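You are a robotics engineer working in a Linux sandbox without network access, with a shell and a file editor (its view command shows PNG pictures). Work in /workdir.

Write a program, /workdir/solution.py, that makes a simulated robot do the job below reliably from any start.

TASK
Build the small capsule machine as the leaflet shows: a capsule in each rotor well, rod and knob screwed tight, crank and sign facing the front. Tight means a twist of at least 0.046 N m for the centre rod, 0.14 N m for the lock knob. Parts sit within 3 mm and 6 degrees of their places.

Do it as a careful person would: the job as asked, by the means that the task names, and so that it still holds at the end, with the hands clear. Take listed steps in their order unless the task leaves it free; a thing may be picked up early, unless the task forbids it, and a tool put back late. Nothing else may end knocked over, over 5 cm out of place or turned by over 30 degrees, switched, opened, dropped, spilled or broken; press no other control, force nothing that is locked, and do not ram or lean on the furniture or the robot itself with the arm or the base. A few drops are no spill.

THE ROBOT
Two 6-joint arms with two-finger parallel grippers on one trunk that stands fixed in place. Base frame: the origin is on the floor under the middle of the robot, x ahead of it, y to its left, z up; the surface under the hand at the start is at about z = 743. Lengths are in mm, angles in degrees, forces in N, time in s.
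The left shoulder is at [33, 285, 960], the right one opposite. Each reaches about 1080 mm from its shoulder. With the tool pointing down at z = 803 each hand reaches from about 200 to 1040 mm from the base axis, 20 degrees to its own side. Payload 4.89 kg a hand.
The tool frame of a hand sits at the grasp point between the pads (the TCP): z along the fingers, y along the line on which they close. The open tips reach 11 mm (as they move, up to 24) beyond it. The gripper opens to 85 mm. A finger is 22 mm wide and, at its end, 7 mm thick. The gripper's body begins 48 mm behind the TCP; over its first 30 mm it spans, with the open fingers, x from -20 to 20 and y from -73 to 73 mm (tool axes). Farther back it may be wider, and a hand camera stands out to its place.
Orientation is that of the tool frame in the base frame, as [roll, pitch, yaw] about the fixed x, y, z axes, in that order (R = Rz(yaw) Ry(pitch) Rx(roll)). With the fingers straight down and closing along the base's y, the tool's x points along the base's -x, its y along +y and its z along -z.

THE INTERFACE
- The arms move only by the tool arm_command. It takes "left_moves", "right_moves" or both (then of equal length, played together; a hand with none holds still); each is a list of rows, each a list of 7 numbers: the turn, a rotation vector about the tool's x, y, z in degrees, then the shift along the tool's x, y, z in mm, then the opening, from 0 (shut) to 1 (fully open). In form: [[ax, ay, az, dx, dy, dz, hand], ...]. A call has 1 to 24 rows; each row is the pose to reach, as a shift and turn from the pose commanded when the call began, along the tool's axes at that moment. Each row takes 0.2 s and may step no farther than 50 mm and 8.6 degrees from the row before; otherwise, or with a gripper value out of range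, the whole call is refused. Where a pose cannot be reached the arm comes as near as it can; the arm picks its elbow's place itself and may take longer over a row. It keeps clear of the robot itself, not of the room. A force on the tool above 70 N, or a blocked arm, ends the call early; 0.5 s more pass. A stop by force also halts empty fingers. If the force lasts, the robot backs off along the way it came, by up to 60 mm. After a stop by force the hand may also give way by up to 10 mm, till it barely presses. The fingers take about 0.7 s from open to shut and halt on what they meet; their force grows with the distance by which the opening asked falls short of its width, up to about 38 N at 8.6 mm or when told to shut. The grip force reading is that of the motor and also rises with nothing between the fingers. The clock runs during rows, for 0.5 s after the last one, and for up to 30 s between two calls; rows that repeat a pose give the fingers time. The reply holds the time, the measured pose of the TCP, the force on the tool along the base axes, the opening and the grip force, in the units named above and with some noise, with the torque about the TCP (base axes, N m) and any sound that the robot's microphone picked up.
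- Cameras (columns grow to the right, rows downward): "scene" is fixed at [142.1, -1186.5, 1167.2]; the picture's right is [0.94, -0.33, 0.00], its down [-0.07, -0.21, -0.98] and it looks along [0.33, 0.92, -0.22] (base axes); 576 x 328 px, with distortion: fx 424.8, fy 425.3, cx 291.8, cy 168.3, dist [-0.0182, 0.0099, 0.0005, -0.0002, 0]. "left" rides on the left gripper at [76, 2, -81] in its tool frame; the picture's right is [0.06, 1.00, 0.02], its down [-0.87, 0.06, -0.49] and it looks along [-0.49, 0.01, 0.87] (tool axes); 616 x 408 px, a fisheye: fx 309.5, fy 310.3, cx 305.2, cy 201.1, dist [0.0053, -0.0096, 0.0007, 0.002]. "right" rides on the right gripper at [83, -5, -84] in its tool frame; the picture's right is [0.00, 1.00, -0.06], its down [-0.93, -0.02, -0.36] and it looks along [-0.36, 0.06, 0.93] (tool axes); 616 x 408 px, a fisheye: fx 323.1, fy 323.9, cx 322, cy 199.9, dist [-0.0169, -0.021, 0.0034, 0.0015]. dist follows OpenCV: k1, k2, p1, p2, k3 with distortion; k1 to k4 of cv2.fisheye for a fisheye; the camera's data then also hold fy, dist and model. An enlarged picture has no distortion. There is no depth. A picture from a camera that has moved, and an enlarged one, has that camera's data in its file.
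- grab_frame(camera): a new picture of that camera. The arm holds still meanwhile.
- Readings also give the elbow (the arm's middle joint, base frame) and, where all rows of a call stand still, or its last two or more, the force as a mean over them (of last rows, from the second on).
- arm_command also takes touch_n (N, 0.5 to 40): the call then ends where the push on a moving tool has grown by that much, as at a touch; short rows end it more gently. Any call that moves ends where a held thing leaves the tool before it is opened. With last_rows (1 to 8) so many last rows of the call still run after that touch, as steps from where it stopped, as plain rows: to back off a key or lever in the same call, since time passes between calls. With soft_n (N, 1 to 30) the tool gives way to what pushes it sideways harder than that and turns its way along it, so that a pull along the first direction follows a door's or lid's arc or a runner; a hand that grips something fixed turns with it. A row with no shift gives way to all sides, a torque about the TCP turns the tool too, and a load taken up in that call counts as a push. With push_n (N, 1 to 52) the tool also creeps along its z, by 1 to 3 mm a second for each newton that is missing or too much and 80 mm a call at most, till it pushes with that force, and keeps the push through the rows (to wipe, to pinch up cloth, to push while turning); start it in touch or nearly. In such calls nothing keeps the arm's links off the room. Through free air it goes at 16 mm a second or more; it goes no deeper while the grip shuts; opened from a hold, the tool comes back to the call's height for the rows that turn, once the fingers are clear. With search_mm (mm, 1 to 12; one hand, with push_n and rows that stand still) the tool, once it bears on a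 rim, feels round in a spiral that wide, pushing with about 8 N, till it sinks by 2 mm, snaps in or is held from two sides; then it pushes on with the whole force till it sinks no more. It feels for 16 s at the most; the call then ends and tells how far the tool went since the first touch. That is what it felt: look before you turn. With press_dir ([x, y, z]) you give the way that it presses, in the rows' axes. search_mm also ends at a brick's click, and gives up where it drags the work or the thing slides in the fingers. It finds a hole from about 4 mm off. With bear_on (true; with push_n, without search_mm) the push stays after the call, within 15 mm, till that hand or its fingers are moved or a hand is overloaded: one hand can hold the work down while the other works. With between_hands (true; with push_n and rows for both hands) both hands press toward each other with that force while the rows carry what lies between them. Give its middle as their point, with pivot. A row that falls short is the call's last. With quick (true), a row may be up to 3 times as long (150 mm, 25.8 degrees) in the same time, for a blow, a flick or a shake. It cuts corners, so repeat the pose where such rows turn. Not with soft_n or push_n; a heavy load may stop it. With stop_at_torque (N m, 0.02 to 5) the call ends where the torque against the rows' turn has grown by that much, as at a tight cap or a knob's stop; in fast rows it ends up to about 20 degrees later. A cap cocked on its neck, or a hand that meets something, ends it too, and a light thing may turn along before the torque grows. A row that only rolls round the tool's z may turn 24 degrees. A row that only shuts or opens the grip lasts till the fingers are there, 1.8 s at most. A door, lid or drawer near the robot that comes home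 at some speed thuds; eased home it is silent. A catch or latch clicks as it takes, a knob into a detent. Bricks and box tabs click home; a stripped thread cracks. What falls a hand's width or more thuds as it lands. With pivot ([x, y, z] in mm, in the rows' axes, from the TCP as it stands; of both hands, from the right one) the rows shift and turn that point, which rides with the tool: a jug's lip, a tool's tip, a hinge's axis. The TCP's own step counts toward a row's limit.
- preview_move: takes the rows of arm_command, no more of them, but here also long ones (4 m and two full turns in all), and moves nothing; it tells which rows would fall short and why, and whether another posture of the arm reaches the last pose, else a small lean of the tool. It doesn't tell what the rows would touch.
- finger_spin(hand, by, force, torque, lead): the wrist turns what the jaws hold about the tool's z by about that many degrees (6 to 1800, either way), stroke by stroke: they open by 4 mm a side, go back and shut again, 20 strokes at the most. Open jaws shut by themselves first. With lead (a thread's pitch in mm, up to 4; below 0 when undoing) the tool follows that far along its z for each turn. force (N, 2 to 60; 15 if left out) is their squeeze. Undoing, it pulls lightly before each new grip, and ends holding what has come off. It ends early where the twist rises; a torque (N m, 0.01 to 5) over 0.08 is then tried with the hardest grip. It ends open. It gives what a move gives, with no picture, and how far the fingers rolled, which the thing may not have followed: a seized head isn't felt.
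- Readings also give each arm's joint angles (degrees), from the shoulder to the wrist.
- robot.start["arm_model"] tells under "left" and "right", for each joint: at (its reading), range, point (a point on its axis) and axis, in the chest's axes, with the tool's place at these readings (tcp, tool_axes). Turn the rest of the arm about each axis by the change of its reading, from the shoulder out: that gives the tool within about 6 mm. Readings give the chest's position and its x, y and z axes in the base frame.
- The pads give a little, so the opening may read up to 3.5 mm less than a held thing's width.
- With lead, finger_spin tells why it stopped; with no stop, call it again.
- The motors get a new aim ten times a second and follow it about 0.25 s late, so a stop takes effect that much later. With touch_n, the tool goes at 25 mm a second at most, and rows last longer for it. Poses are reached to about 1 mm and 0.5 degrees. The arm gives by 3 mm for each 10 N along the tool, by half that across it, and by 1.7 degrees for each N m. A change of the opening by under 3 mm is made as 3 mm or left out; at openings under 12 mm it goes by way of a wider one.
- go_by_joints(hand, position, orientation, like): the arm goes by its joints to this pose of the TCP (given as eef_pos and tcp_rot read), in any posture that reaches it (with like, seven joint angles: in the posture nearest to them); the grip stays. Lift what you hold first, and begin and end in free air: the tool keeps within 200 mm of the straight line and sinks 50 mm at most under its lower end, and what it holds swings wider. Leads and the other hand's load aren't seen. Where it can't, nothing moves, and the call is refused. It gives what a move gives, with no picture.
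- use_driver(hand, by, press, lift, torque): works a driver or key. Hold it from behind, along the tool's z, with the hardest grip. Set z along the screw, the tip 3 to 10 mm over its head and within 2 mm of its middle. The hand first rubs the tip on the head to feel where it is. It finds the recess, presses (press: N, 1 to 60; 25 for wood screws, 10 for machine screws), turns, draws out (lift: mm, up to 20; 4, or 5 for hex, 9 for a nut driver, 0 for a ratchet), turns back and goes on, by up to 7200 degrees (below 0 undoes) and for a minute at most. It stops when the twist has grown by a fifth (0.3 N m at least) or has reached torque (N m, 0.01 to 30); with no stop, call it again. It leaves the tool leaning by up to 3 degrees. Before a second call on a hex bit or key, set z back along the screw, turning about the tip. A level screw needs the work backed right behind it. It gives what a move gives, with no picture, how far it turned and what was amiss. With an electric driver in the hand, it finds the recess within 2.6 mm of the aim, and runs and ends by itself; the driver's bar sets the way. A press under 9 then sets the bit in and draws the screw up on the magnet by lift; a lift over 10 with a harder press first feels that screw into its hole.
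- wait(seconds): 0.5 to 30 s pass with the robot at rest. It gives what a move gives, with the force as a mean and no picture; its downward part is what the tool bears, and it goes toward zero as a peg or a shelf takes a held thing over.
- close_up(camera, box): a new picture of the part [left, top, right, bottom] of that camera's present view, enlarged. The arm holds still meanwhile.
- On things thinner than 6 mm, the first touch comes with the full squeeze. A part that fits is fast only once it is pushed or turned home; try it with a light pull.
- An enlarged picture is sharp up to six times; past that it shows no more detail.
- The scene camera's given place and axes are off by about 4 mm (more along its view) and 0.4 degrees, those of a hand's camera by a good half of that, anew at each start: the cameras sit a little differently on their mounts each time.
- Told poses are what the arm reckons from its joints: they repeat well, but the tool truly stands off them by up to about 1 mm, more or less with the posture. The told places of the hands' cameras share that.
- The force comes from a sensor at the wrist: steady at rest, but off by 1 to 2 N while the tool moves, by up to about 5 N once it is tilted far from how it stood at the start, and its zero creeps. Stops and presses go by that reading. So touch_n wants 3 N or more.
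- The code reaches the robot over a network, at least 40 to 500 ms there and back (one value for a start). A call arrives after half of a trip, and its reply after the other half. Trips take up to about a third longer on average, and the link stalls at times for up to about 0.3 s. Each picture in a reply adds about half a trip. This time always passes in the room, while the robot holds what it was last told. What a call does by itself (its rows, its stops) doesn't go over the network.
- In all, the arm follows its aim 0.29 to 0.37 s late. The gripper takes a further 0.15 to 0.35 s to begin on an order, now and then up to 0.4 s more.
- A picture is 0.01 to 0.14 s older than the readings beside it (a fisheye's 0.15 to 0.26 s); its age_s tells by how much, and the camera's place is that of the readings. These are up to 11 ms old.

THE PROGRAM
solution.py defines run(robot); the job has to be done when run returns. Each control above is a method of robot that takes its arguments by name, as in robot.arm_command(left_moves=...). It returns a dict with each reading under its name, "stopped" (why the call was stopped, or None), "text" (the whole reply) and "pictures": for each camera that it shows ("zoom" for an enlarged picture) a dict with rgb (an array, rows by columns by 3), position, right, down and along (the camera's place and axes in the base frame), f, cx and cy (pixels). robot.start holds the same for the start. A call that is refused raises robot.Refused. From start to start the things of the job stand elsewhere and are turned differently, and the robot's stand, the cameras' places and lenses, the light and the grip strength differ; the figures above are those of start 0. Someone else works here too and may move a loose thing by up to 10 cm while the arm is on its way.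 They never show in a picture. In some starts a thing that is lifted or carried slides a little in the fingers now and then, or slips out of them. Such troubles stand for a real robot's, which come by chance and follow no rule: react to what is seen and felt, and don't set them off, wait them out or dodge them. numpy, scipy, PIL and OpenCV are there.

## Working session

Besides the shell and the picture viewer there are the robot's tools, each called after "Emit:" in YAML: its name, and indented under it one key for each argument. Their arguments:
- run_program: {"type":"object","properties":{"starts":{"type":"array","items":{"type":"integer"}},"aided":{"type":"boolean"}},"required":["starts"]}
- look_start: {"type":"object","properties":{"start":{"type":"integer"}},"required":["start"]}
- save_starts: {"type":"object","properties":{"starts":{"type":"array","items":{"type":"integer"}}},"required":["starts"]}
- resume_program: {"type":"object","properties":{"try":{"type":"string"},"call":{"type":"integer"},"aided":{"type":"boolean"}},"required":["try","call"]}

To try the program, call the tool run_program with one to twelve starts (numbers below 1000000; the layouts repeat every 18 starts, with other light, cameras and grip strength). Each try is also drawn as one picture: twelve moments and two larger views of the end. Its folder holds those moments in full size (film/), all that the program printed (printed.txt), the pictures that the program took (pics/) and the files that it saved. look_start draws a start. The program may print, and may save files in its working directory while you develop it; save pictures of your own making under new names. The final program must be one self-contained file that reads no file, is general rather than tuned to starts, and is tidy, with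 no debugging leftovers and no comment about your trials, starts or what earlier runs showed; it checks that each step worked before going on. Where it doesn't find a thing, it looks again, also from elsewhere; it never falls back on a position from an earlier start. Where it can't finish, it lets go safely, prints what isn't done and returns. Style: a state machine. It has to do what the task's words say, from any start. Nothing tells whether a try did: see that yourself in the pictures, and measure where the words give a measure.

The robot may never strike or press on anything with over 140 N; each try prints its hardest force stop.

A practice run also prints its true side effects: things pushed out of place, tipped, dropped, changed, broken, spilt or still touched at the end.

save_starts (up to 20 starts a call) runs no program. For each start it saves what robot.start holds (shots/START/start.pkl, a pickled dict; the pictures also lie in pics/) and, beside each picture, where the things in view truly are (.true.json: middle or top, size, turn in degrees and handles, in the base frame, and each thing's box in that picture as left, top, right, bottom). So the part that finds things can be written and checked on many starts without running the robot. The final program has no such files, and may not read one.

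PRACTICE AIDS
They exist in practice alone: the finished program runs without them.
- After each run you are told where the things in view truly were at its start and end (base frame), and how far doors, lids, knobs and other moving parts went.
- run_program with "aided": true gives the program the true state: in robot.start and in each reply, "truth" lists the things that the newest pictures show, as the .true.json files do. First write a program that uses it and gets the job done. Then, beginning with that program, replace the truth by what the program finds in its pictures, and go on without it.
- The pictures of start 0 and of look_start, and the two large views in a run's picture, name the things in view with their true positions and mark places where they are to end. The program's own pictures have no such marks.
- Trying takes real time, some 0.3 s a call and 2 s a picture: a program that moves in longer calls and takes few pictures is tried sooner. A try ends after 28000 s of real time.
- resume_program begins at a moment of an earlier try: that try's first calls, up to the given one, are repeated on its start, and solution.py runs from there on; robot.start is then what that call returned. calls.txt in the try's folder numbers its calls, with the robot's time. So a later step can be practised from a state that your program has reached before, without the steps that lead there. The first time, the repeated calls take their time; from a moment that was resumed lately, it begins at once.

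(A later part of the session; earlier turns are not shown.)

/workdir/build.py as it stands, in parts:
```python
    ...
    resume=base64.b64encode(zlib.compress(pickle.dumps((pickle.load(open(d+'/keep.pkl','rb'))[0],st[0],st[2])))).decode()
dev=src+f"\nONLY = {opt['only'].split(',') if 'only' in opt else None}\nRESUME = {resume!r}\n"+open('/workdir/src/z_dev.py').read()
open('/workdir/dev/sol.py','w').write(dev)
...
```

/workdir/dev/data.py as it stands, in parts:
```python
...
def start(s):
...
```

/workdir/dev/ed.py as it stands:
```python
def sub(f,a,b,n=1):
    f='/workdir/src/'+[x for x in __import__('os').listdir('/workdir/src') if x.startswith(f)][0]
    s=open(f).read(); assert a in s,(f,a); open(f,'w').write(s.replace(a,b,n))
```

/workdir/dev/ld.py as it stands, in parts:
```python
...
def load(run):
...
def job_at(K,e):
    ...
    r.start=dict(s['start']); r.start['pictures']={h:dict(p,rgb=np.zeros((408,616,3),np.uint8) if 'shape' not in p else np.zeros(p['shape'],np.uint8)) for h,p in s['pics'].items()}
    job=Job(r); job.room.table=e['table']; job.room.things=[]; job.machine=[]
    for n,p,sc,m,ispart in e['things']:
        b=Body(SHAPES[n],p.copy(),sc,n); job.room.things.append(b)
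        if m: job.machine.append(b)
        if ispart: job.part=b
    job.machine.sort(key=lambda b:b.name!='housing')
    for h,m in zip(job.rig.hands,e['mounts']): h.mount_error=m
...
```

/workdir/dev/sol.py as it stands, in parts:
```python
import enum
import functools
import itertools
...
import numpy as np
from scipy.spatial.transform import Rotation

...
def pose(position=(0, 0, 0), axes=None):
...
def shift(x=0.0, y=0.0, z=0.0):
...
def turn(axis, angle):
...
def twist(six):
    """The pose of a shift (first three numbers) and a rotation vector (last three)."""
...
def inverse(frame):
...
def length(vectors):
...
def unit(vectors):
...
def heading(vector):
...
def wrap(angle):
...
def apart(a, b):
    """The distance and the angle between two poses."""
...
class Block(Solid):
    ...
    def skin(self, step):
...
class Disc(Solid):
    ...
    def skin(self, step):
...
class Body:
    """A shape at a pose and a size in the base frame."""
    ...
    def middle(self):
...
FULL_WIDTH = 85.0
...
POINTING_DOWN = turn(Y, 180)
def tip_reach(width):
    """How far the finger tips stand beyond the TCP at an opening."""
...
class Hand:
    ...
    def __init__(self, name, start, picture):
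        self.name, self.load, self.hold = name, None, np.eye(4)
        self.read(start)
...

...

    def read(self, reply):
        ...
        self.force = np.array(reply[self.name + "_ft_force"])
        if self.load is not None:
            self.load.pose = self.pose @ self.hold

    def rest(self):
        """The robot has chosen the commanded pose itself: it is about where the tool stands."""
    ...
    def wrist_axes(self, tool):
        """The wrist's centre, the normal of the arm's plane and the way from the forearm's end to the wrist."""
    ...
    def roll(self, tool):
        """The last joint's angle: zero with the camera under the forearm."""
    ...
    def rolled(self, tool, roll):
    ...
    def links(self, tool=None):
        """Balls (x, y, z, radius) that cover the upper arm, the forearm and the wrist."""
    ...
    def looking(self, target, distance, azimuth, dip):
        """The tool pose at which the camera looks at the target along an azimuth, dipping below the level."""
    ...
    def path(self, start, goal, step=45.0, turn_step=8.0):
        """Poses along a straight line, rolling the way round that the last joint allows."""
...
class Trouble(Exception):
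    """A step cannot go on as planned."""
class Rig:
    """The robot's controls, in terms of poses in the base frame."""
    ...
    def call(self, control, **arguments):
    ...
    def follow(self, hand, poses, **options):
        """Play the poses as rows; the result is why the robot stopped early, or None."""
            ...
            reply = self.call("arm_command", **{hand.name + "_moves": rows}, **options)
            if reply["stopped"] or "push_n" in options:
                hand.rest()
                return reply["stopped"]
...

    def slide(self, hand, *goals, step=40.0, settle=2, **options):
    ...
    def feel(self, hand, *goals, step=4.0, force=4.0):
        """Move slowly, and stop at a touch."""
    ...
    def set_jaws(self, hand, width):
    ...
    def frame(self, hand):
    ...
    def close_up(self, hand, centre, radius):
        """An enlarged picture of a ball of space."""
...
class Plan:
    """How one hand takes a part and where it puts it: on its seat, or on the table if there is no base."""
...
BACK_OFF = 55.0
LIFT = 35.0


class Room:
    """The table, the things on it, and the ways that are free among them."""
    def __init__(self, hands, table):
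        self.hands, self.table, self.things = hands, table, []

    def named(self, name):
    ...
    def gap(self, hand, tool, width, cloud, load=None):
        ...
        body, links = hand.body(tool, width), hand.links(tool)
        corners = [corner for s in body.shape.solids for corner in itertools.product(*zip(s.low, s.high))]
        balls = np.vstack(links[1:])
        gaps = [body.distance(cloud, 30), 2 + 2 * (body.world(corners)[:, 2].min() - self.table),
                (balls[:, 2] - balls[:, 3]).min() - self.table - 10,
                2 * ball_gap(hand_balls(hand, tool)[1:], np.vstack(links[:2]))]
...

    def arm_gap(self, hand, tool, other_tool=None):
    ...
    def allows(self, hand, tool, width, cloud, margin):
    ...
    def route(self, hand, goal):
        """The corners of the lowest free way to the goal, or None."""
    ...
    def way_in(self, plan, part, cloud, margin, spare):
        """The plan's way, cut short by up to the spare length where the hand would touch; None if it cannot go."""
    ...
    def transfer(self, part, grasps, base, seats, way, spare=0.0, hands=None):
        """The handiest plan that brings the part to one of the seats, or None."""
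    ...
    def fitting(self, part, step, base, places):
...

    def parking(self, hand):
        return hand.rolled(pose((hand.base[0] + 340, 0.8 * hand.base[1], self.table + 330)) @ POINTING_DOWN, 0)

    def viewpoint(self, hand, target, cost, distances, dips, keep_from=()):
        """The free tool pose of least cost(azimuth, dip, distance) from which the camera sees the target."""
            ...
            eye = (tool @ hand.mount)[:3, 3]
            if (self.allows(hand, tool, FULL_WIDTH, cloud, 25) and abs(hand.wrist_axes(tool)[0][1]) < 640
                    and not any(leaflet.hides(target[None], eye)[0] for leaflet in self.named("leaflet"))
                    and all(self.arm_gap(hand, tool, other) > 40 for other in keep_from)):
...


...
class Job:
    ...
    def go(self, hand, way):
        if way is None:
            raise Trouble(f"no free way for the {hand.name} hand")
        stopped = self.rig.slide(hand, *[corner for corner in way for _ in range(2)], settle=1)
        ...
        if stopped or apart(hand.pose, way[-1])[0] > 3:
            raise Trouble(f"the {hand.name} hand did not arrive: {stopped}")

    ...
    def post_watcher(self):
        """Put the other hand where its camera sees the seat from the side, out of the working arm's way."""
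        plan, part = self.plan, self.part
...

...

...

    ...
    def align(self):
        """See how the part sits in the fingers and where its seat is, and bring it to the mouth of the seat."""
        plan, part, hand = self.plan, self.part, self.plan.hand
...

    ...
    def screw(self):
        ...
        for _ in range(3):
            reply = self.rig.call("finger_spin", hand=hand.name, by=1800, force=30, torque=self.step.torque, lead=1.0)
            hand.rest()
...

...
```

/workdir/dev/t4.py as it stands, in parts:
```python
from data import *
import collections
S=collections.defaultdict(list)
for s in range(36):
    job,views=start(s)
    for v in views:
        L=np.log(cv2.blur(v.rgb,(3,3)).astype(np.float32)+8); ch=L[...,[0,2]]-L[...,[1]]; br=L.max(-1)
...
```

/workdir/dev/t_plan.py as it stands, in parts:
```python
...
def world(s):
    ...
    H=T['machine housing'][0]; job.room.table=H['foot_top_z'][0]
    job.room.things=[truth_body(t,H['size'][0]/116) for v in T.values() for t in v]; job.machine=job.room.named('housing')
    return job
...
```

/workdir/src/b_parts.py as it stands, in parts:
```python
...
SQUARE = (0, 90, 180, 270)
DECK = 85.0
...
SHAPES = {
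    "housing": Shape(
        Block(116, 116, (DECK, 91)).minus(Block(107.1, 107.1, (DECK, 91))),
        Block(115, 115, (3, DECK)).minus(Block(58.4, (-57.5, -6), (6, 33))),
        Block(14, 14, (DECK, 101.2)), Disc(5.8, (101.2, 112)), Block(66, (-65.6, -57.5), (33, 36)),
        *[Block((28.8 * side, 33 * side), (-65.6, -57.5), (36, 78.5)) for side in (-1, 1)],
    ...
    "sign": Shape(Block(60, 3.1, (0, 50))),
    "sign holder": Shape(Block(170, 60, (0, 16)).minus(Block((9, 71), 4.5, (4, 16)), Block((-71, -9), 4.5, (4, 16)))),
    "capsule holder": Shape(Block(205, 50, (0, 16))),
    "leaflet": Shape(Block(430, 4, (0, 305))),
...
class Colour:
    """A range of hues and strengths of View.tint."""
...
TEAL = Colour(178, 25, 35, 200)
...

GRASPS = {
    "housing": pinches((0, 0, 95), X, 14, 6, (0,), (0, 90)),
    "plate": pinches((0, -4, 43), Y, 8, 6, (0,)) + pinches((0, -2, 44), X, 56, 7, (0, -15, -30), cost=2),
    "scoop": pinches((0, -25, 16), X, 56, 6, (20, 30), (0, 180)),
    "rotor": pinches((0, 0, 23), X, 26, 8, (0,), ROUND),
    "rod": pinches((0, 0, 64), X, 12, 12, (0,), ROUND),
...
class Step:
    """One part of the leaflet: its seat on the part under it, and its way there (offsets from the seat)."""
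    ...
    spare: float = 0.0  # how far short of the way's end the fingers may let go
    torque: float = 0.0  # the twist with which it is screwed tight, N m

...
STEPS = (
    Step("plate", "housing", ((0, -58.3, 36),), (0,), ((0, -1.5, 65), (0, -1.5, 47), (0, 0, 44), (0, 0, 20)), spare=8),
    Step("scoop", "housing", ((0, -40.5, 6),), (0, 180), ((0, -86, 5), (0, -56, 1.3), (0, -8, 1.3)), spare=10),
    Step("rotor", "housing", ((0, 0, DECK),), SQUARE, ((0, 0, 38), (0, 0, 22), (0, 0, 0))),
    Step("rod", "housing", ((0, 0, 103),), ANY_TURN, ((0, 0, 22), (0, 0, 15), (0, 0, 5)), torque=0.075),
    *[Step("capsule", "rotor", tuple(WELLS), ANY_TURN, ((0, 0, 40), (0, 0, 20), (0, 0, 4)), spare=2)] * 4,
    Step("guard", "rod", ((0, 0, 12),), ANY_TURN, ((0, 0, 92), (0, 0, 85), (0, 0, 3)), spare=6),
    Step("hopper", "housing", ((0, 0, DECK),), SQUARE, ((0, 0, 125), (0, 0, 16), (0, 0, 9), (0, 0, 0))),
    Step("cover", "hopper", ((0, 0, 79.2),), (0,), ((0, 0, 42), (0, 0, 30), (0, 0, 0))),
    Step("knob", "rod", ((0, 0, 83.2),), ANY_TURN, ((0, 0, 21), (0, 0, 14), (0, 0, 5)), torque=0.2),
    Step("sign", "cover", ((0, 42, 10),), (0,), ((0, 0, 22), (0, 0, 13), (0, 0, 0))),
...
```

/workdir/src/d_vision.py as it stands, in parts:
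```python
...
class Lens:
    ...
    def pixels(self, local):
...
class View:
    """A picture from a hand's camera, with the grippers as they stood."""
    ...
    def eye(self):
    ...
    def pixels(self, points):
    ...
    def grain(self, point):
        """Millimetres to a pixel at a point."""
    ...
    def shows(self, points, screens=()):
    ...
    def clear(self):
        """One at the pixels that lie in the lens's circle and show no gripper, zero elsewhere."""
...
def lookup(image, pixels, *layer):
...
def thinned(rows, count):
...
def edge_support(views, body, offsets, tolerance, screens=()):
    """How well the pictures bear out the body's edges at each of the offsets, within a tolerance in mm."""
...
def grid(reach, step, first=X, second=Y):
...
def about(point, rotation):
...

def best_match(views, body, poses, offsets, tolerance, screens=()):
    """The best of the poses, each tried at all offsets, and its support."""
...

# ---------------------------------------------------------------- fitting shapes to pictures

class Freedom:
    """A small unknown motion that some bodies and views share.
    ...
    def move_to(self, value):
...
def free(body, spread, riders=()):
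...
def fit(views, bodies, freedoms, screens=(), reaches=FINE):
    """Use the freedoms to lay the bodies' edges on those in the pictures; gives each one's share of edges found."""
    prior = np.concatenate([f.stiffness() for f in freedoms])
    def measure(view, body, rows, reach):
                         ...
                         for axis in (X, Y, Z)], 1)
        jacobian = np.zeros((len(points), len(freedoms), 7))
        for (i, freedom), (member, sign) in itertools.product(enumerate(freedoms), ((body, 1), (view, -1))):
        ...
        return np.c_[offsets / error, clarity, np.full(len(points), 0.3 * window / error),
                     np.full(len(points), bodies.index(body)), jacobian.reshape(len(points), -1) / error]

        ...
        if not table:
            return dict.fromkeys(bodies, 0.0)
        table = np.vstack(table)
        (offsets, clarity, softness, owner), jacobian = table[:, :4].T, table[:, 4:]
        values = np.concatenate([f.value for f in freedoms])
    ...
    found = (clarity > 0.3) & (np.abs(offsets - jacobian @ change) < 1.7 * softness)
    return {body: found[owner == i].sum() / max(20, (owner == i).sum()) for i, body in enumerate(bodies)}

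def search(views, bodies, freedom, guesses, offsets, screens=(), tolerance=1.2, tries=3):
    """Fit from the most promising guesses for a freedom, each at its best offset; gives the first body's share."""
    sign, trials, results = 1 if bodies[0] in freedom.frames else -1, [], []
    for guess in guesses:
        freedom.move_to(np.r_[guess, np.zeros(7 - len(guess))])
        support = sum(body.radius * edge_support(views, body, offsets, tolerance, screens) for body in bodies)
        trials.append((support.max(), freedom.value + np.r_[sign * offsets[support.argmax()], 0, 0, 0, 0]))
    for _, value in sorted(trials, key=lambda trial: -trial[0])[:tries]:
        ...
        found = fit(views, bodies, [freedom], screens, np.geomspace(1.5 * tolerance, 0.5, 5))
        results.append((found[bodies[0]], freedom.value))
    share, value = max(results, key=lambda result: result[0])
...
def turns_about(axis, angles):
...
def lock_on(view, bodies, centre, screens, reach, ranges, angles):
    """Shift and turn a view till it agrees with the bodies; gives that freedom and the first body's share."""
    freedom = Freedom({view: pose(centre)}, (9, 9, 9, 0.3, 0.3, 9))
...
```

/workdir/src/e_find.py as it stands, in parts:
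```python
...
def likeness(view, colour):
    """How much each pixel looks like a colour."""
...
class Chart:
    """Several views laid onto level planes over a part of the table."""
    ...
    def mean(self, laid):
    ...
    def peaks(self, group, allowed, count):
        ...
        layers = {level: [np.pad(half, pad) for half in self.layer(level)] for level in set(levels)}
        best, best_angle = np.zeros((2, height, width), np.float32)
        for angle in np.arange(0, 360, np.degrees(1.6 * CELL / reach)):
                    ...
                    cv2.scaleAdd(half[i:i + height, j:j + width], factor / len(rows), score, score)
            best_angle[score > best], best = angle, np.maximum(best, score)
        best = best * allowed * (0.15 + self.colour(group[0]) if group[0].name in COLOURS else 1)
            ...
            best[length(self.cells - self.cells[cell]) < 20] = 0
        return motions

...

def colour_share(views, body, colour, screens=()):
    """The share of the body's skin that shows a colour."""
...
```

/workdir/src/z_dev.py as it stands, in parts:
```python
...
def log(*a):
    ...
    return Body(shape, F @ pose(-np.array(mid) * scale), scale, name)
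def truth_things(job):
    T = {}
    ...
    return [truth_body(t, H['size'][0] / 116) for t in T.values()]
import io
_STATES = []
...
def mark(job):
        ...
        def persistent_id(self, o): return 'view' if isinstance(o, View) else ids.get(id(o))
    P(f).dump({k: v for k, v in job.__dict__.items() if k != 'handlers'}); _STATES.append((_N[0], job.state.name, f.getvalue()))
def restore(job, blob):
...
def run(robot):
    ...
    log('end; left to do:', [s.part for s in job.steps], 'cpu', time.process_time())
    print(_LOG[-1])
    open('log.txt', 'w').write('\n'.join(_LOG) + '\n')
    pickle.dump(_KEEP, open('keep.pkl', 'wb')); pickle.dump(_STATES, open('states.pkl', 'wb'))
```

View /workdir/pics/m.png

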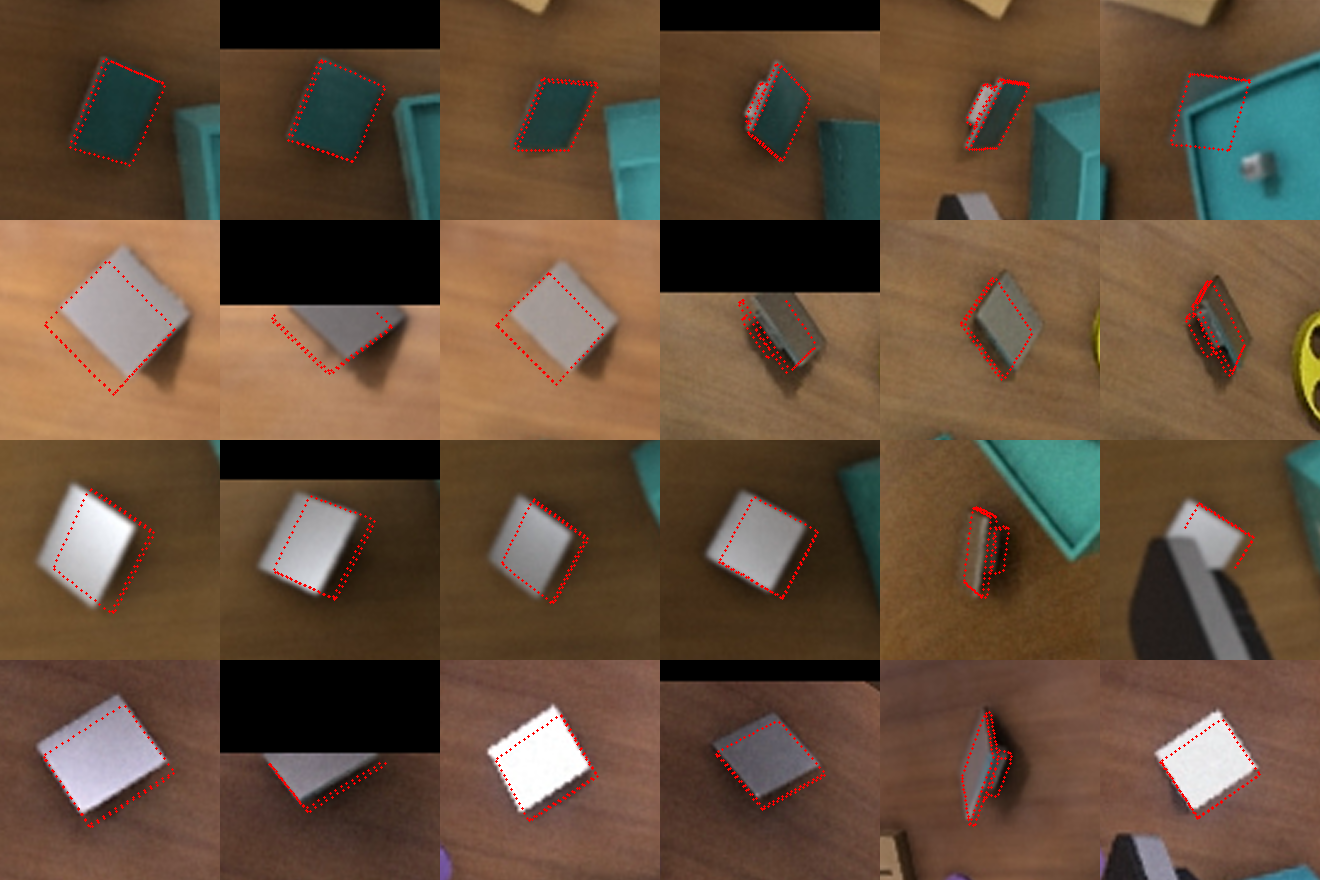

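```bash
cd /workdir/dev; python3 - <<'EOF'
from ed import sub
# ---- parts
s=open('/workdir/src/b_parts.py').read()
i=s.index('TEAL = '); j=s.index('GRASPS = {')
s=s[:i]+'''TEAL, WHITE, PRINTED = Colour(178, 25, 35, 200), Colour(0, 180, 0, 14), Colour(0, 180, 35, 200)
COLOURS = {"housing": TEAL, "cover": TEAL, "knob": WHITE, "scoop": Colour(-52, 25, 55, 200),
           "rotor": Colour(-84, 14, 50, 200), "guard": Colour(68, 25, 30, 200), "capsule": Colour(-130, 35, 15, 70)}

# The turns at which a part has much the same outline, and the coloured patches that tell them apart.
LOOK_ALIKE = {"housing": SQUARE, "cover": SQUARE, "plate": SQUARE, "scoop": (0, 90), "sign": (0, 180)}
PATCHES = {"housing": [(Block((24 * side, 32 * side), (-66, -65.8), (38, 77)), WHITE) for side in (-1, 1)]
           + [(Block((29.5 * side, 32.5 * side), (-65, -59), (78.6, 78.8)), WHITE) for side in (-1, 1)],
           "cover": [(Block(62, (37.5, 46.5), (20.1, 20.3)), WHITE)],
           "sign": [(Block(46, (-1.9, -1.7), (20, 44)), PRINTED), (Block(46, (1.7, 1.9), (20, 44)), WHITE)]}

# How parts lie on the table (tilts about their x), and where they stand in their holders.
TILTS = {"plate": (53, -90), "rod": (90,), "sign": (90, -90), "hopper": (0, 90)}
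HOLDERS = {"capsule": ("capsule holder", [(way * x, 0, 8) for x in (44, 6, -32, -70) for way in (1, -1)]),
           "rod": ("capsule holder", [(-82, 0, 4), (82, 0, 4)]), "sign": ("sign holder", [(-42, 0, 4), (42, 0, 4)])}

'''+s[j:]
s=s.replace('torque=0.075','torque=0.046').replace('torque=0.2)','torque=0.14)').replace("the twist with which it is screwed tight, N m","the least twist that counts as tight, N m")
s=s.replace('Step("guard", "rod", ((0, 0, 12),)','Step("guard", "housing", ((0, 0, 115),)').replace('Step("knob", "rod", ((0, 0, 83.2),)','Step("knob", "housing", ((0, 0, 186.5),)')
open('/workdir/src/b_parts.py','w').write(s)

# ---- vision
sub('d_','''    return {body: found[owner == i].sum() / max(20, (owner == i).sum()) for i, body in enumerate(bodies)}''','''    return found.sum() / max(20, len(found))''')
sub('d_','''            return dict.fromkeys(bodies, 0.0)''','''            return 0.0''')
sub('d_','''(offsets, clarity, softness, owner), jacobian = table[:, :4].T, table[:, 4:]''','''(offsets, clarity, softness), jacobian = table[:, :3].T, table[:, 3:]''')
sub('d_','''                     np.full(len(points), bodies.index(body)), jacobian''','''                     jacobian''')
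sub('d_',"gives each one's share of edges found","gives the share of edges found")
sub('d_','results.append((found[bodies[0]], freedom.value))','results.append((found, freedom.value))')
sub('d_',"at its best offset; gives the first body's share","at its best offset; gives the share found")
sub('d_',"and the first body's share","and the share found")
s=open('/workdir/src/d_vision.py').read()
i=s.index('def best_match'); j=s.index('# ---------------------------------------------------------------- fitting')
open('/workdir/src/d_vision.py','w').write(s[:i]+s[j:])

# ---- finder
s=open('/workdir/src/e_find.py').read()
i=s.index('def colour_share')
s=s[:i]+'''def colour_share(views, patches, screens=()):
    """The share of the visible points of the patches (points, colour) that show their colour."""
    samples = [lookup(likeness(view, colour), view.pixels(points[view.shows(points, screens)]))
               for view in views for points, colour in patches]
    return float(np.concatenate([[0.3] * 3, *samples]).mean())


def merit(views, group, screens):
    """How well edges and colours bear out a group of bodies: about 0.5 where it is, under 0.2 elsewhere."""
    body, screens = group[0], [*group, *screens]
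    result = max(edge_support(views, member, np.zeros((1, 3)), 1.5, screens)[0] for member in group)
    if body.name in COLOURS:
        result *= min(1.0, 0.3 + 1.5 * colour_share(views, [(thinned(body.skin, 400), COLOURS[body.name])], screens))
    patches = [(member.world(patch.skin(4)), colour) for member in group
               for patch, colour in PATCHES.get(member.name, ())]
    return result * (0.5 + 0.7 * colour_share(views, patches, screens) if patches else 1)


def settle(views, group, screens, reach, tolerance, spread=(0.5, 0, 0, 20)):
    """Copies of a standing group, fitted in each of its look-alike turns, with their merits."""
    body, rated = group[0], []
    centre = body.pose[:3, 3] if body.pose[2, 2] > 0.99 else body.middle
    nudges = turns_about(Z, np.arange(-2, 3) * np.degrees(1.5 * tolerance / body.radius))
    for angle in LOOK_ALIKE.get(body.name, (0,)):
        copies = [member.moved(about(centre, turn(Z, angle)) @ member.pose) for member in group]
        freedom = Freedom(dict.fromkeys(copies, pose(centre)), (reach, reach, *spread))
        others = [screen for screen in screens if screen not in group]
        search(views, copies, freedom, nudges, grid(reach, tolerance / 1.3), others, tolerance, tries=2)
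        rated.append((merit(views, copies, others), copies[0]))
    return rated


def best(rated):
    return max(rated, key=lambda entry: entry[0], default=(0.0, None))


class Finder:
    """Finds the things on the table in a set of views."""

    def __init__(self, views, room):
        self.views, self.room = views, room
        back, left, right = room.borders
        corners = [back[:3] * (back[3] - depth) + side[:3] * side[3] for depth in (0, 850) for side in (left, right)]
        self.chart = Chart(views, room.table, np.min(corners, 0), np.max(corners, 0))

    def free_cells(self):
        cells = self.chart.cells
        allowed = (cells @ self.room.borders[:, :3].T < self.room.borders[:, 3]).all(-1)
        for thing in self.room.things:
            if thing.name == "leaflet":
                local = thing.local(cells)
                allowed &= (np.abs(local[..., 0]) > thing.shape.high[0]) | (local[..., 1] < 0)
            else:
                local = thing.local(cells + (thing.middle[2] - self.room.table) * Z)
                allowed &= ((local < thing.shape.low) | (local > thing.shape.high)).any(-1)
        return allowed

    def rate(self, group, *settings):
        body = group[0]
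        views = [view for view in self.views if view.shows(thinned(body.skin, 30), self.room.things).mean() > 0.4]
        views.sort(key=lambda view: view.grain(body.middle))
        return best(settle(views[:4], group, self.room.things, *(settings or (5.0, 2.0))))

    def anywhere(self, group, count, *settings):
        return [self.rate([body.moved(motion @ body.pose) for body in group], *settings)
                for motion in self.chart.peaks(group, self.free_cells(), count)]

    def add(self, name, count):
        """Add up to so many things of a kind to the room, looking in their holder first."""
        room, (holder, places) = self.room, HOLDERS.get(name, ("", ()))
        model = Body(SHAPES[name], np.eye(4), room.scale, name)
        wanted = len(room.named(name)) + count

        def accept(rated, least):
            log('find', name, sorted(round(m, 2) for m, _ in rated)[::-1][:count + 2])  #D
            for rating, body in sorted(rated, key=lambda entry: -entry[0]):
                known = room.named(name)
                if rating > least and len(known) < wanted and all(length(body.middle - k.middle) > 20 for k in known):
                    room.things.append(body)

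        accept([self.rate([model.moved(thing.pose @ pose(np.array(place) * thing.scale))], 3.0, 2.0)
                for thing in room.named(holder) for place in places], 0.17 if name == "rod" else 0.25)
        if len(room.named(name)) < wanted:
            accept([entry for tilt in TILTS.get(name, (0,))
                    for entry in self.anywhere([resting(model, tilt, room.table)], count + 1)], 0.25)

    def leaflet(self):
        model, rated = resting(Body(SHAPES["leaflet"], np.eye(4), 1.0, "leaflet"), -25, self.room.table), []
        for motion in self.chart.peaks([model], self.free_cells(), 12):
            body = model.moved(motion @ model.pose)
            if body.pose[0, 1] < 0:
                body.pose = about(body.pose[:3, 3], turn(Z, 180)) @ body.pose
            if colour_share(self.views, [(thinned(body.skin, 400), TEAL)]) > 0.01:
                freedom = Freedom({body: pose(body.pose[:3, 3])}, (30, 30, 3, 0, 0, 5, 0.1))
                guesses = [np.r_[np.zeros(6), growth] for growth in np.arange(-0.1, 0.07, 0.02)]
                offsets = np.outer(np.arange(-40, 41, 4), body.pose[:3, 0])
                search(self.views, [body], freedom, guesses, offsets, tolerance=6.0, tries=1)
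                rated.append((merit(self.views, [body], ()), body))
        return best(rated)
'''
open('/workdir/src/e_find.py','w').write(s)
sub('e_','''        best, best_angle = np.zeros((2, height, width), np.float32)''','''        top, top_angle = np.zeros((2, height, width), np.float32)''')
s=open('/workdir/src/e_find.py').read()
i=s.index('            best_angle[score'); j=s.index('        return motions')
s=s[:i]+s[i:j].replace('best','top')+s[j:]
open('/workdir/src/e_find.py','w').write(s)

# ---- room
sub('f_','''        self.hands, self.table, self.things = hands, table, []
''','''        self.hands, self.table, self.scale, self.things = hands, table, 1.0, []
        self.borders = None  # far, left and right; walls stand at the first two
        self.front = None
''')
sub('f_','''        corners = [corner for s in body.shape.solids for corner in itertools.product(*zip(s.low, s.high))]
        balls = np.vstack(links[1:])
        gaps = [body.distance(cloud, 30), 2 + 2 * (body.world(corners)[:, 2].min() - self.table),
''','''        corners = body.world([corner for s in body.shape.solids for corner in itertools.product(*zip(s.low, s.high))])
        balls, walls = np.vstack(links[1:]), self.borders[:2]
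        gaps = [body.distance(cloud, 30), 2 + 2 * (corners[:, 2].min() - self.table),
                (walls[:, 3] - balls[:, :3] @ walls[:, :3].T - balls[:, 3:]).min() - 15,
                (walls[:, 3] - corners @ walls[:, :3].T).min() - 15,
''')
sub('f_',''' and abs(hand.wrist_axes(tool)[0][1]) < 640
''','''
''')
sub('f_','''    def parking(self, hand):
        return hand.rolled(pose((hand.base[0] + 340, 0.8 * hand.base[1], self.table + 330)) @ POINTING_DOWN, 0)
''','''    def places(self, body, near, count):
        """Poses in which the body could stand clear of the other things: roomy spots near a point come first."""
        spots = grid(450, 20) + (600, 0, self.table)
        reach = length((body.skin - body.middle)[:, :2]).max()
        space = KDTree(self.cloud(body)[:, :2]).query(spots[:, :2])[0] - reach
        inside = np.c_[self.borders[:, 3] - spots @ self.borders[:, :3].T - 100,
                       spots @ self.borders[0, :3] - self.front].min(1) - reach
        cost = np.where((space > 6) & (inside > 0), length(spots - near) - 3 * np.minimum(space, 70), np.inf)
        poses = []
        for _ in range(count):
            if np.isfinite(cost.min()):
                spot = spots[cost.argmin()]
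                cost[length(spots - spot) < 70] = np.inf
                poses += [pose((spot - body.middle) * (1, 1, 0)) @ about(body.middle, turn(Z, angle)) @ body.pose
                          for angle in sorted(range(-150, 181, 30), key=abs)]
        return poses

    def shifting(self, body, place):
        return self.transfer(body, GRASPS[body.name], None, [place], SET_DOWN)

    def first_allowed(self, hand, tools):
        cloud = self.cloud(hand.load)
        return next((tool for tool in tools if self.allows(hand, tool, FULL_WIDTH, cloud, 25)), None)

    def parking(self, hand):
        tools = [hand.rolled(pose((hand.base[0] + 320, aside * hand.base[1], self.table + 330)) @ POINTING_DOWN, 0)
                 for aside in np.arange(1.0, 0.1, -0.1)]
        tool = self.first_allowed(hand, tools)
        return tools[-1] if tool is None else tool
''')
sub('f_','LIFT = 35.0\n','LIFT = 35.0\nSET_DOWN = np.array([LIFT * Z, 10 * Z, 0 * Z])\n')
sub('a_','from scipy.spatial.transform','from scipy.spatial import KDTree\nfrom scipy.spatial.transform')
EOF
cat > /workdir/src/g_job.py <<'EOF'


# ---------------------------------------------------------------- the job

class State(enum.Enum):
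    SURVEY = enum.auto()
    CALIBRATE = enum.auto()
    INVENTORY = enum.auto()
    PLAN = enum.auto()
    APPROACH = enum.auto()
    GRIP = enum.auto()
    CARRY = enum.auto()
    SET_DOWN = enum.auto()
    ALIGN = enum.auto()
    INSERT = enum.auto()
    RUN_DOWN = enum.auto()
    TIGHTEN = enum.auto()
    RELEASE = enum.auto()
    PUSH_HOME = enum.auto()
    CHECK = enum.auto()
    RECOVER = enum.auto()
    END = enum.auto()


TOLD_TABLE_HEIGHT = 743.0
MOST_VISITS = {State.SURVEY: 6, State.PLAN: 12, State.ALIGN: 12, State.RUN_DOWN: 10, State.RECOVER: 6}


def seat_pose(place, scale):
    return pose(np.array(place) * scale)


class Job:
    def __init__(self, robot):
        self.rig = Rig(robot)
        self.room = Room(self.rig.hands, TOLD_TABLE_HEIGHT)
        self.state, self.steps, self.visits = State.SURVEY, list(STEPS), collections.Counter()
        self.housing = Body(SHAPES["housing"], shift(z=TOLD_TABLE_HEIGHT), 0.96, "housing")
        self.machine = {self.housing: np.eye(4)}  # what is built so far, in the housing's frame
        self.views, self.calibrated = [], False
        self.part = self.taken_from = self.plan = self.watcher = None
        self.handlers = {
            State.SURVEY: self.survey, State.CALIBRATE: self.calibrate, State.INVENTORY: self.inventory,
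            State.PLAN: self.make_plan, State.APPROACH: self.approach, State.GRIP: self.grip,
            State.CARRY: self.bring, State.SET_DOWN: self.set_down, State.ALIGN: self.align,
            State.INSERT: self.insert, State.RUN_DOWN: self.run_down, State.TIGHTEN: self.tighten,
            State.RELEASE: self.release, State.PUSH_HOME: self.push_home, State.CHECK: self.check,
            State.RECOVER: self.recover}

    def run(self):
        while self.state is not State.END:
            mark(self)  #D
            self.visits[self.state] += 1
            if self.visits[self.state] > MOST_VISITS.get(self.state, 20):
                break
            try:
                self.state = self.handlers[self.state]()
            except Trouble as trouble:
                print(f"{self.step.part}: {trouble}")
                log('TROUBLE', trouble)  #D
                self.state = State.RECOVER
        self.finish()

    def finish(self):
        for hand in self.rig.hands:
            with contextlib.suppress(Trouble):
                self.put_back(hand)
            with contextlib.suppress(Trouble):
                self.park(hand)
        print("Not done: " + ", ".join(step.part for step in self.steps) if self.steps else "The machine is built.")

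    @property
    def step(self):
        return self.steps[0]

    def loose(self, name):
        return [thing for thing in self.room.named(name) if thing not in self.machine]

    def built(self, name):
        return [body for body in self.machine if body.name == name]

    def place_machine(self, at):
        """Stand the machine level on the table, with each part in the middle of its seat."""
        level = pose((*at[:2, 3], self.room.table)) @ turn(Z, heading(at[:3, 0]))
        for body, seat in self.machine.items():
            body.pose = level @ seat

    def landmarks(self):
        """The machine's parts that show clearly."""
        names = ("housing", "hopper", "cover") if self.built("hopper") else ("housing", "rotor")
        return [body for body in self.machine if body.name in names]

    # ------------------------------------------------------------ moving

    def travel(self, hand, goal):
        way = self.room.route(hand, goal)
        other = self.rig.other(hand)
        if (way is None or self.room.arm_gap(hand, goal) < 20) and other.load is None:
            self.go(other, self.room.route(other, self.room.parking(other)))
            self.watcher = None
            way = self.room.route(hand, goal)
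        self.go(hand, way)

    def go(self, hand, way):
        if way is None:
            raise Trouble(f"no free way for the {hand.name} hand")
        stopped = self.rig.slide(hand, *[corner for corner in way for _ in range(2)], settle=1)
        if not stopped and apart(hand.pose, way[-1])[0] > 3:
            stopped = self.rig.slide(hand, way[-1])
        if stopped or apart(hand.pose, way[-1])[0] > 3:
            raise Trouble(f"the {hand.name} hand did not arrive: {stopped}")

    def park(self, hand):
        self.travel(hand, self.room.parking(hand))

    def let_go(self, hand, rise=BACK_OFF):
        hand.load = None
        self.rig.set_jaws(hand, hand.width + 9)
        self.rig.slide(hand, hand.aim @ shift(z=-rise), step=15)

    def put_back(self, hand):
        """Put what the hand holds where it was taken, or else down where it is."""
        if hand.load is not None:
            with contextlib.suppress(Trouble):
                self.travel(hand, shift(z=LIFT) @ self.taken_from @ inverse(hand.hold))
        if hand.load is not None:
            self.rig.feel(hand, shift(z=self.room.table - hand.load.skin[:, 2].min()) @ hand.aim)
            self.let_go(hand)

    def post_watcher(self):
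        """Put the other hand where its camera sees the seat from the side, out of the working arm's way."""
        plan, part = self.plan, self.part
        hand, to_tool = self.rig.other(plan.hand), inverse(plan.hold(part.scale))
        stations = plan.stations()
        take, put = shift(z=BACK_OFF) @ part.pose @ to_tool, stations[0] @ to_tool
        busy = [take, *plan.hand.path(shift(z=100) @ take, put, 100, 45), stations[-1] @ to_tool]
        if self.step.torque:
            busy += [put @ turn(Z, angle) for angle in range(45, 360, 45)]
        target = stations[-2][:3, 3]
        own = heading(target - (put @ plan.hand.mount)[:3, 3])
        facing = heading(self.housing.pose[:3, 1])

        def cost(azimuth, dip, distance):
            behind = max(0, abs(wrap(azimuth - facing)) - 60) / 30 * (part.name in ("plate", "scoop"))
            return np.cos(np.radians(azimuth - own)) ** 2 + behind + distance / 200 + dip / 40

        post = self.room.viewpoint(hand, target, cost, (260, 320, 390, 470), (25, 35, 48), busy)
        hand.opening = FULL_WIDTH
        self.travel(hand, self.room.parking(hand) if post is None else post)
        self.watcher = None if post is None else hand

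    # ------------------------------------------------------------ looking

    def look_at_machine(self, target):
        """Close-ups from both hands, with the machine laid on them in the working hand's reckoning."""
        self.place_machine(self.housing.pose)
        hands = [self.plan.hand] + [self.watcher] * (self.watcher is not None)
        views = [self.rig.close_up(hand, target, 90) for hand in hands]
        keep(self.state.name.lower() + '_' + self.part.name, views)  #D
        landmarks, centre, things = self.landmarks(), self.housing.world((0, 0, DECK)), self.room.things
        before = self.housing.pose  #D
        for reach, angles in ((6, (-1.5, 0, 1.5)), (18, range(-39, 40, 3))):
            locks, shares = zip(*[lock_on(view, landmarks, centre, things, reach, (0,), angles) for view in views])
            for lock, share in zip(locks, shares):
                if share < 0.5:
                    lock.move_to(np.zeros(7))
                lock.spread = (1.2, 1.2, 1.2, 0.15, 0.15, 0.15) if lock is not locks[0] else ()
            if max(shares) >= 0.5:
                freedoms = [Freedom(dict.fromkeys(self.machine, pose(centre)), (20, 20, 1, 0, 0, 30)), *locks]
                share = fit(views, landmarks, freedoms, things, (1.5, 1.2, 1.0, 0.6))
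                log('machine', shares, share, delta(before, self.housing.pose)[[0, 1, 2, 5]], locks[-1].value[:3])  #D
                return views, freedoms
        shot('lost_machine', views, landmarks, things)  #D
        raise Trouble("the machine is not where it was")

    # ------------------------------------------------------------ states: finding the things

    def survey(self):
        """Look over the whole table, from other places each time, and find the machine."""
        rig, room = self.rig, self.room
        for hand in rig.hands:
            hand.opening = FULL_WIDTH
        views = self.views = [rig.frame(hand) for hand in rig.hands if room.borders is None]
        stagger = (0, -1, 1)[(self.visits[State.SURVEY] - 1) % 3]
        for ahead, aside, dip in ((820, 0.4, 60), (820, 0.9, 60), (450, 0.9, 75), (450, 0.4, 75)):
            if not self.calibrated and views:
                room.borders = table_borders(views, room.table)
            for hand in rig.hands:
                spots = [np.array([hand.base[0] + ahead + 50 * stagger, share * hand.base[1], room.table])
                         for share in np.arange(aside, 0.2, -0.1)]
                post = room.first_allowed(hand, [hand.looking(spot, 460 / np.sin(np.radians(dip)), 20 * stagger, dip)
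                                                 for spot in spots])
                if post is not None:
                    self.travel(hand, post)
                    views.append(rig.frame(hand))
        keep('survey', views)  #D
        finder, room.things = Finder(views, room), room.named("leaflet")
        if not room.things:
            rating, leaflet = finder.leaflet()
            log('leaflet', rating, room.borders[:, 3])  #D
            room.things += [leaflet] * int(rating > 0.2)
        settings = (5.0, 2.0) if self.calibrated else (8.0, 4.0, (8, 0, 0, 20, 0.04))
        rating, housing = best(finder.anywhere(self.landmarks(), 2, *settings))
        log('housing', rating, housing and (housing.pose[:3, 3], heading(housing.pose[:3, 0]), housing.scale))  #D
        if rating < 0.15:
            return State.SURVEY
        room.things += self.machine
        if not self.calibrated:
            self.housing.pose, self.housing.scale = housing.pose, housing.scale
            return State.CALIBRATE
        self.place_machine(housing.pose)
        return State.INVENTORY

    def calibrate(self):
        """Measure on the housing how the cameras sit on the hands, the kit's scale and the table's height."""
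        rig, room, housing = self.rig, self.room, self.housing
        target, views = housing.world((0, 0, 70)), []
        for hand in rig.hands:
            self.park(rig.other(hand))
            for side, steep in ((-85, 50), (0, 85), (85, 50)):
                wanted = heading(target - hand.base) + side
                post = room.viewpoint(
                    hand, target, lambda azimuth, dip, distance: (abs(azimuth - wanted) + abs(dip - steep)) / 30
                    + distance / 60, (250, 310, 380), (50, 65, 85), [rig.other(hand).pose])
                if post is not None:
                    self.travel(hand, post)
                    views.append(rig.close_up(hand, target, 95))
        keep('calib', views)  #D
        locks = {view: lock_on(view, [housing], target, (), 12, range(-20, 21, 4), (0,)) for view in views}
        views = [view for view, (_, share) in locks.items() if share > 0.55]
        log('locks', [share for _, share in locks.values()])  #D
        if any(sum(view.hand is hand for view in views) < 2 for hand in rig.hands):
            return State.SURVEY
        housing.pose = max((housing.pose @ turn(Z, angle) for angle in SQUARE),
                           key=lambda turned: merit(views, [housing.moved(turned)], ()))
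        postures = [locks[view][0] for view in views]
        for posture in postures:
            posture.spread = (0.35, 0.35, 0.35, 0.1, 0.1, 0.1)
        mounts = [Freedom({view: view.pose for view in views + self.views if view.hand is hand},
                          (2, 2, 3.5, 0.25, 0.25, 0.25)) for hand in rig.hands]
        share = fit(views, [housing], [free(housing, (9, 9, 9, 0, 0, 5, 0.04)), *mounts, *postures], (),
                    (1, 1, 1, 0.7, 0.5))
        log('calib', share, housing.scale, housing.pose[:3, 3], [m.value[:6] for m in mounts], heading(housing.pose[:3, 0]))  #D
        if share < 0.6:
            return State.SURVEY
        for hand, mount in zip(rig.hands, mounts):
            hand.mount_error = twist(mount.value)
        room.table, room.scale, self.calibrated = housing.pose[2, 3], housing.scale, True
        return State.INVENTORY

    def inventory(self):
        room, finder = self.room, Finder(self.views, self.room)
        needed = collections.Counter(["capsule holder", "sign holder"] + [step.part for step in self.steps])
        for name in ("cover", "rotor", "scoop", "guard", "capsule holder", "sign holder", "capsule", "knob",
                     "hopper", "plate", "sign", "rod"):
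            if needed[name]:
                finder.add(name, needed[name])
        audit(self)  #D
        if room.front is None:
            room.front = (room.cloud() @ room.borders[0, :3]).min()
        missing = [name for name, count in needed.items() if len(self.loose(name)) < count]
        if missing:
            print("Not seen: " + ", ".join(missing))
        look_again = not self.loose(self.step.part) or missing and self.visits[State.SURVEY] < 2
        return State.SURVEY if look_again else State.PLAN

    # ------------------------------------------------------------ states: planning

    def awkward_steps(self, place, most):
        """How many of the parts that must go in one way round would need a new grip with the housing at a place."""
        room, count = copy.copy(self.room), 0
        built = {body.name: body.moved(place @ seat) for body, seat in self.machine.items()}
        room.things = [thing for thing in room.things if thing not in self.machine] + list(built.values())
        for step in self.steps:
            part = next(iter(self.loose(step.part)), None)
            if part is not None and step.base in built and step.part not in built:
                if step.part not in ("capsule", "guard", "knob"):
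                    weight = 3 if step.part in ("rod", "sign") else 1
                    count += weight * (room.fitting(part, step, built[step.base], step.seats) is None)
                    count += 9 * (not room.can_put(part, step, built[step.base]))
                if count >= most:
                    break
                built[part.name] = part.moved(built[step.base].pose @ seat_pose(step.seats[0], part.scale))
                room.things = [built[part.name] if thing is part else thing for thing in room.things]
        return count

    def housing_move(self):
        """A plan that stands the housing where the rest of the job is handier, or None."""
        room, housing, plan = self.room, self.housing, None
        fewest = self.awkward_steps(housing.pose, 30)
        log('awkward', fewest)  #D
        for place in room.places(housing, (560, 0, room.table), 5) if fewest > 1 else ():
            move = room.shifting(housing, place)
            count = self.awkward_steps(place, fewest) if move else fewest
            if count < fewest:
                plan, fewest = move, count
                log('  better', count, place[:2, 3], heading(place[:3, 0]))  #D
                if fewest == 0:
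                    break
        return plan

    def relay(self, part, base, seats):
        """A plan that puts the part down where it can be taken anew and fitted, or None."""
        room, elsewhere = self.room, copy.copy(self.room)
        for place in room.places(part, (520, 0, room.table), 6):
            moved = part.moved(place)
            elsewhere.things = [moved if thing is part else thing for thing in room.things]
            plan = room.shifting(part, place)
            if plan and elsewhere.fitting(moved, self.step, base, seats):
                return plan
        return None

    def make_plan(self):
        step, base = self.step, self.built(self.step.base)[0]
        self.place_machine(self.housing.pose)
        taken = [base.local(body.pose[:3, 3]) for body in self.built(step.part)]
        seats = [seat for seat in step.seats if all(length(seat - other) > 10 for other in taken)]
        options = itertools.chain(
            [(self.housing, self.housing_move())] if len(self.machine) == 1 else (),
            ((part, self.room.fitting(part, step, base, seats)) for part in self.loose(step.part)),
            ((part, self.relay(part, base, seats)) for part in self.loose(step.part)))
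        self.part, self.plan = next((option for option in options if option[1]), (None, None))
        if self.plan is None:
            raise Trouble("no hand can bring it to its seat")
        log('plan', self.part.name, self.plan.hand.name, self.plan.base and 'seat', self.plan.grasp.cost, self.plan.opening, self.plan.way[-1])  #D
        return State.APPROACH

    # ------------------------------------------------------------ states: taking and carrying

    def approach(self):
        """Hover over the part and see exactly how it lies."""
        plan, part, hand, things = self.plan, self.part, self.plan.hand, self.room.things
        self.post_watcher()
        views = []
        if part.name in ("plate", "sign"):
            face = heading(part.pose[:3, 1])
            post = self.room.viewpoint(hand, part.middle, lambda azimuth, dip, distance: distance / 100 + dip / 30
                                       + 2 * np.sin(np.radians(azimuth - face)) ** 2, (200, 260), (50, 65),
                                       [self.rig.other(hand).pose])
            if post is not None:
                hand.opening = FULL_WIDTH
                self.travel(hand, post)
                views.append(self.rig.close_up(hand, part.middle, part.radius + 25))
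        hand.opening = plan.opening
        self.travel(hand, part.pose @ inverse(plan.hold(part.scale)) @ shift(z=-BACK_OFF))
        views.append(self.rig.close_up(hand, part.middle, part.radius + 25))
        keep('hover_' + part.name, views)  #D
        rating, seen = best(settle(views, [part], things, 10, 1.2, (0.7, 0, 0, 20)))
        expected, part.pose = part.pose, seen.pose
        share = fit(views[-1:], [part], [free(part, (0.3, 0.3, 0.1, 0, 0, 0.3))], things, (1, 0.7, 0.5))
        log('hover', rating, share, delta(expected, part.pose))  #D
        shot('hover_' + part.name, views, [part], things)  #D
        if rating < 0.2 or share < 0.35:
            raise Trouble(f"the {part.name} is not where it was")
        return State.GRIP if apart(expected, part.pose)[1] < 30 else State.PLAN

    def grip(self):
        rig, plan, part, hand = self.rig, self.plan, self.part, self.plan.hand
        hold, width = plan.hold(part.scale), plan.grasp.width * part.scale
        tool = part.pose @ inverse(hold)
        rig.slide(hand, tool @ shift(z=-BACK_OFF + 5), settle=0)
        rig.feel(hand, tool, step=5)
        if apart(hand.pose, tool)[0] < 2.5:
            rig.set_jaws(hand, width - 6 if part.name == "capsule" else 0)
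            log('grip', hand.width, width, delta(tool, hand.pose)[:3], hand.force)  #D
            if max(1.0, width - 3.5) < hand.width < width + 2:
                seen, self.taken_from = inverse(hand.pose) @ part.pose, part.pose
                hand.take(part, pose((seen[:3, 3] - hold[:3, 3]) * (1, 0, 1)) @ hold)
                rig.slide(hand, shift(z=LIFT) @ hand.aim, step=10, settle=0)
                return State.CARRY
            rig.set_jaws(hand, plan.opening)
        rig.slide(hand, tool @ shift(z=-BACK_OFF))
        raise Trouble(f"the fingers missed the {part.name}")

    def bring(self):
        plan, hand = self.plan, self.plan.hand
        self.travel(hand, plan.stations()[0] @ inverse(hand.hold))
        return State.ALIGN if plan.base else State.SET_DOWN

    def set_down(self):
        plan, hand = self.plan, self.plan.hand
        self.rig.feel(hand, shift(z=-0.5) @ plan.seat @ inverse(hand.hold))
        self.let_go(hand)
        self.part.pose = plan.seat
        return State.PLAN

    # ------------------------------------------------------------ states: fitting

    def align(self):
        """See how the part sits in the fingers and where its seat is, and bring it to the mouth of the seat."""
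        plan, part, hand, things = self.plan, self.part, self.plan.hand, self.room.things
        for look in range(2):
            views, freedoms = self.look_at_machine(plan.stations()[-2][:3, 3])
            before = part.pose  #D
            grip = Freedom({part: hand.pose @ shift(z=15)}, (6, 0.7, 6, 0.7, 8, 0.7))
            share = search(views, [part], grip, turns_about(Y, range(-16, 17, 2)),
                           grid(10, 1.0, hand.pose[:3, 0], hand.pose[:3, 2]), things)
            grip.spread = (6, 1.5, 6, 1.5, 8, 1.5)
            play = [free(plan.base, (0.3, 0.3, 0.2, 0, 0, 0.5))] * (plan.base is not self.housing)
            fit(views, [*self.landmarks(), part], [*freedoms, grip, *play], things, (1.5, 1.0, 0.6, 0.5))
            log('in hand', share, merit(views, [part], things), delta(before, part.pose), [p.value[[0, 1, 5]] for p in play])  #D
            shot('work_' + part.name, views, [*self.landmarks(), part], things)  #D
            hand.hold = inverse(hand.pose) @ part.pose
            if look == 0:
                self.rig.feel(hand, *[station @ inverse(hand.hold) for station in plan.stations()[:-1]], step=6)
        return State.INSERT

    def remaining(self):
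        """How far the part is from the end of its way in, and the direction of that way."""
        stations = self.plan.stations()
        inward = unit(stations[-1][:3, 3] - stations[-2][:3, 3])
        return (stations[-1][:3, 3] - self.part.pose[:3, 3]) @ inward, inward

    def insert(self):
        rig, plan, hand = self.rig, self.plan, self.plan.hand
        tools = [station @ inverse(hand.hold) for station in plan.stations()]
        rig.feel(hand, tools[-2], tools[-1], step=2.5, force=5)
        left, inward = self.remaining()
        log('insert', left, delta(plan.stations()[-1], self.part.pose)[:3], hand.force)  #D
        if left > 2:
            rig.follow(hand, [hand.aim] * 2, push_n=8, search_mm=3, press_dir=list(inward @ hand.aim[:3, :3]))
            left, inward = self.remaining()
            log('search', left, delta(plan.stations()[-1], self.part.pose), hand.force)  #D
        if left <= 2:
            return State.RUN_DOWN if self.step.torque else State.RELEASE
        rig.slide(hand, pose((tools[-2][:3, 3] - hand.aim[:3, 3]) @ inward * inward) @ hand.aim, tools[0], step=8)
        if self.visits[State.ALIGN] % 4 == 0:
            raise Trouble("it does not go in")
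        return State.ALIGN

    def run_down(self):
        """Spin the part down its thread till the twist begins to rise."""
        rig, plan, hand = self.rig, self.plan, self.plan.hand
        if hand.load is not None:
            hand.load, square = None, self.part.pose @ inverse(plan.hold(self.part.scale))
            if length((square - hand.pose)[:2, 3]) > 1.2 or apart(square, hand.pose)[1] > 1.5:
                rig.set_jaws(hand, hand.width + 6)
                rig.slide(hand, square, step=3)
        reply = rig.call("finger_spin", hand=hand.name, by=1800, force=20, torque=0.03, lead=1.0)
        hand.rest()
        hand.opening = hand.width
        return State.TIGHTEN if reply["stopped"] else State.RUN_DOWN

    def tighten(self):
        """Turn on to well above the twist that is asked for, pressing down so that the housing stays put."""
        rig, plan, hand = self.rig, self.plan, self.plan.hand
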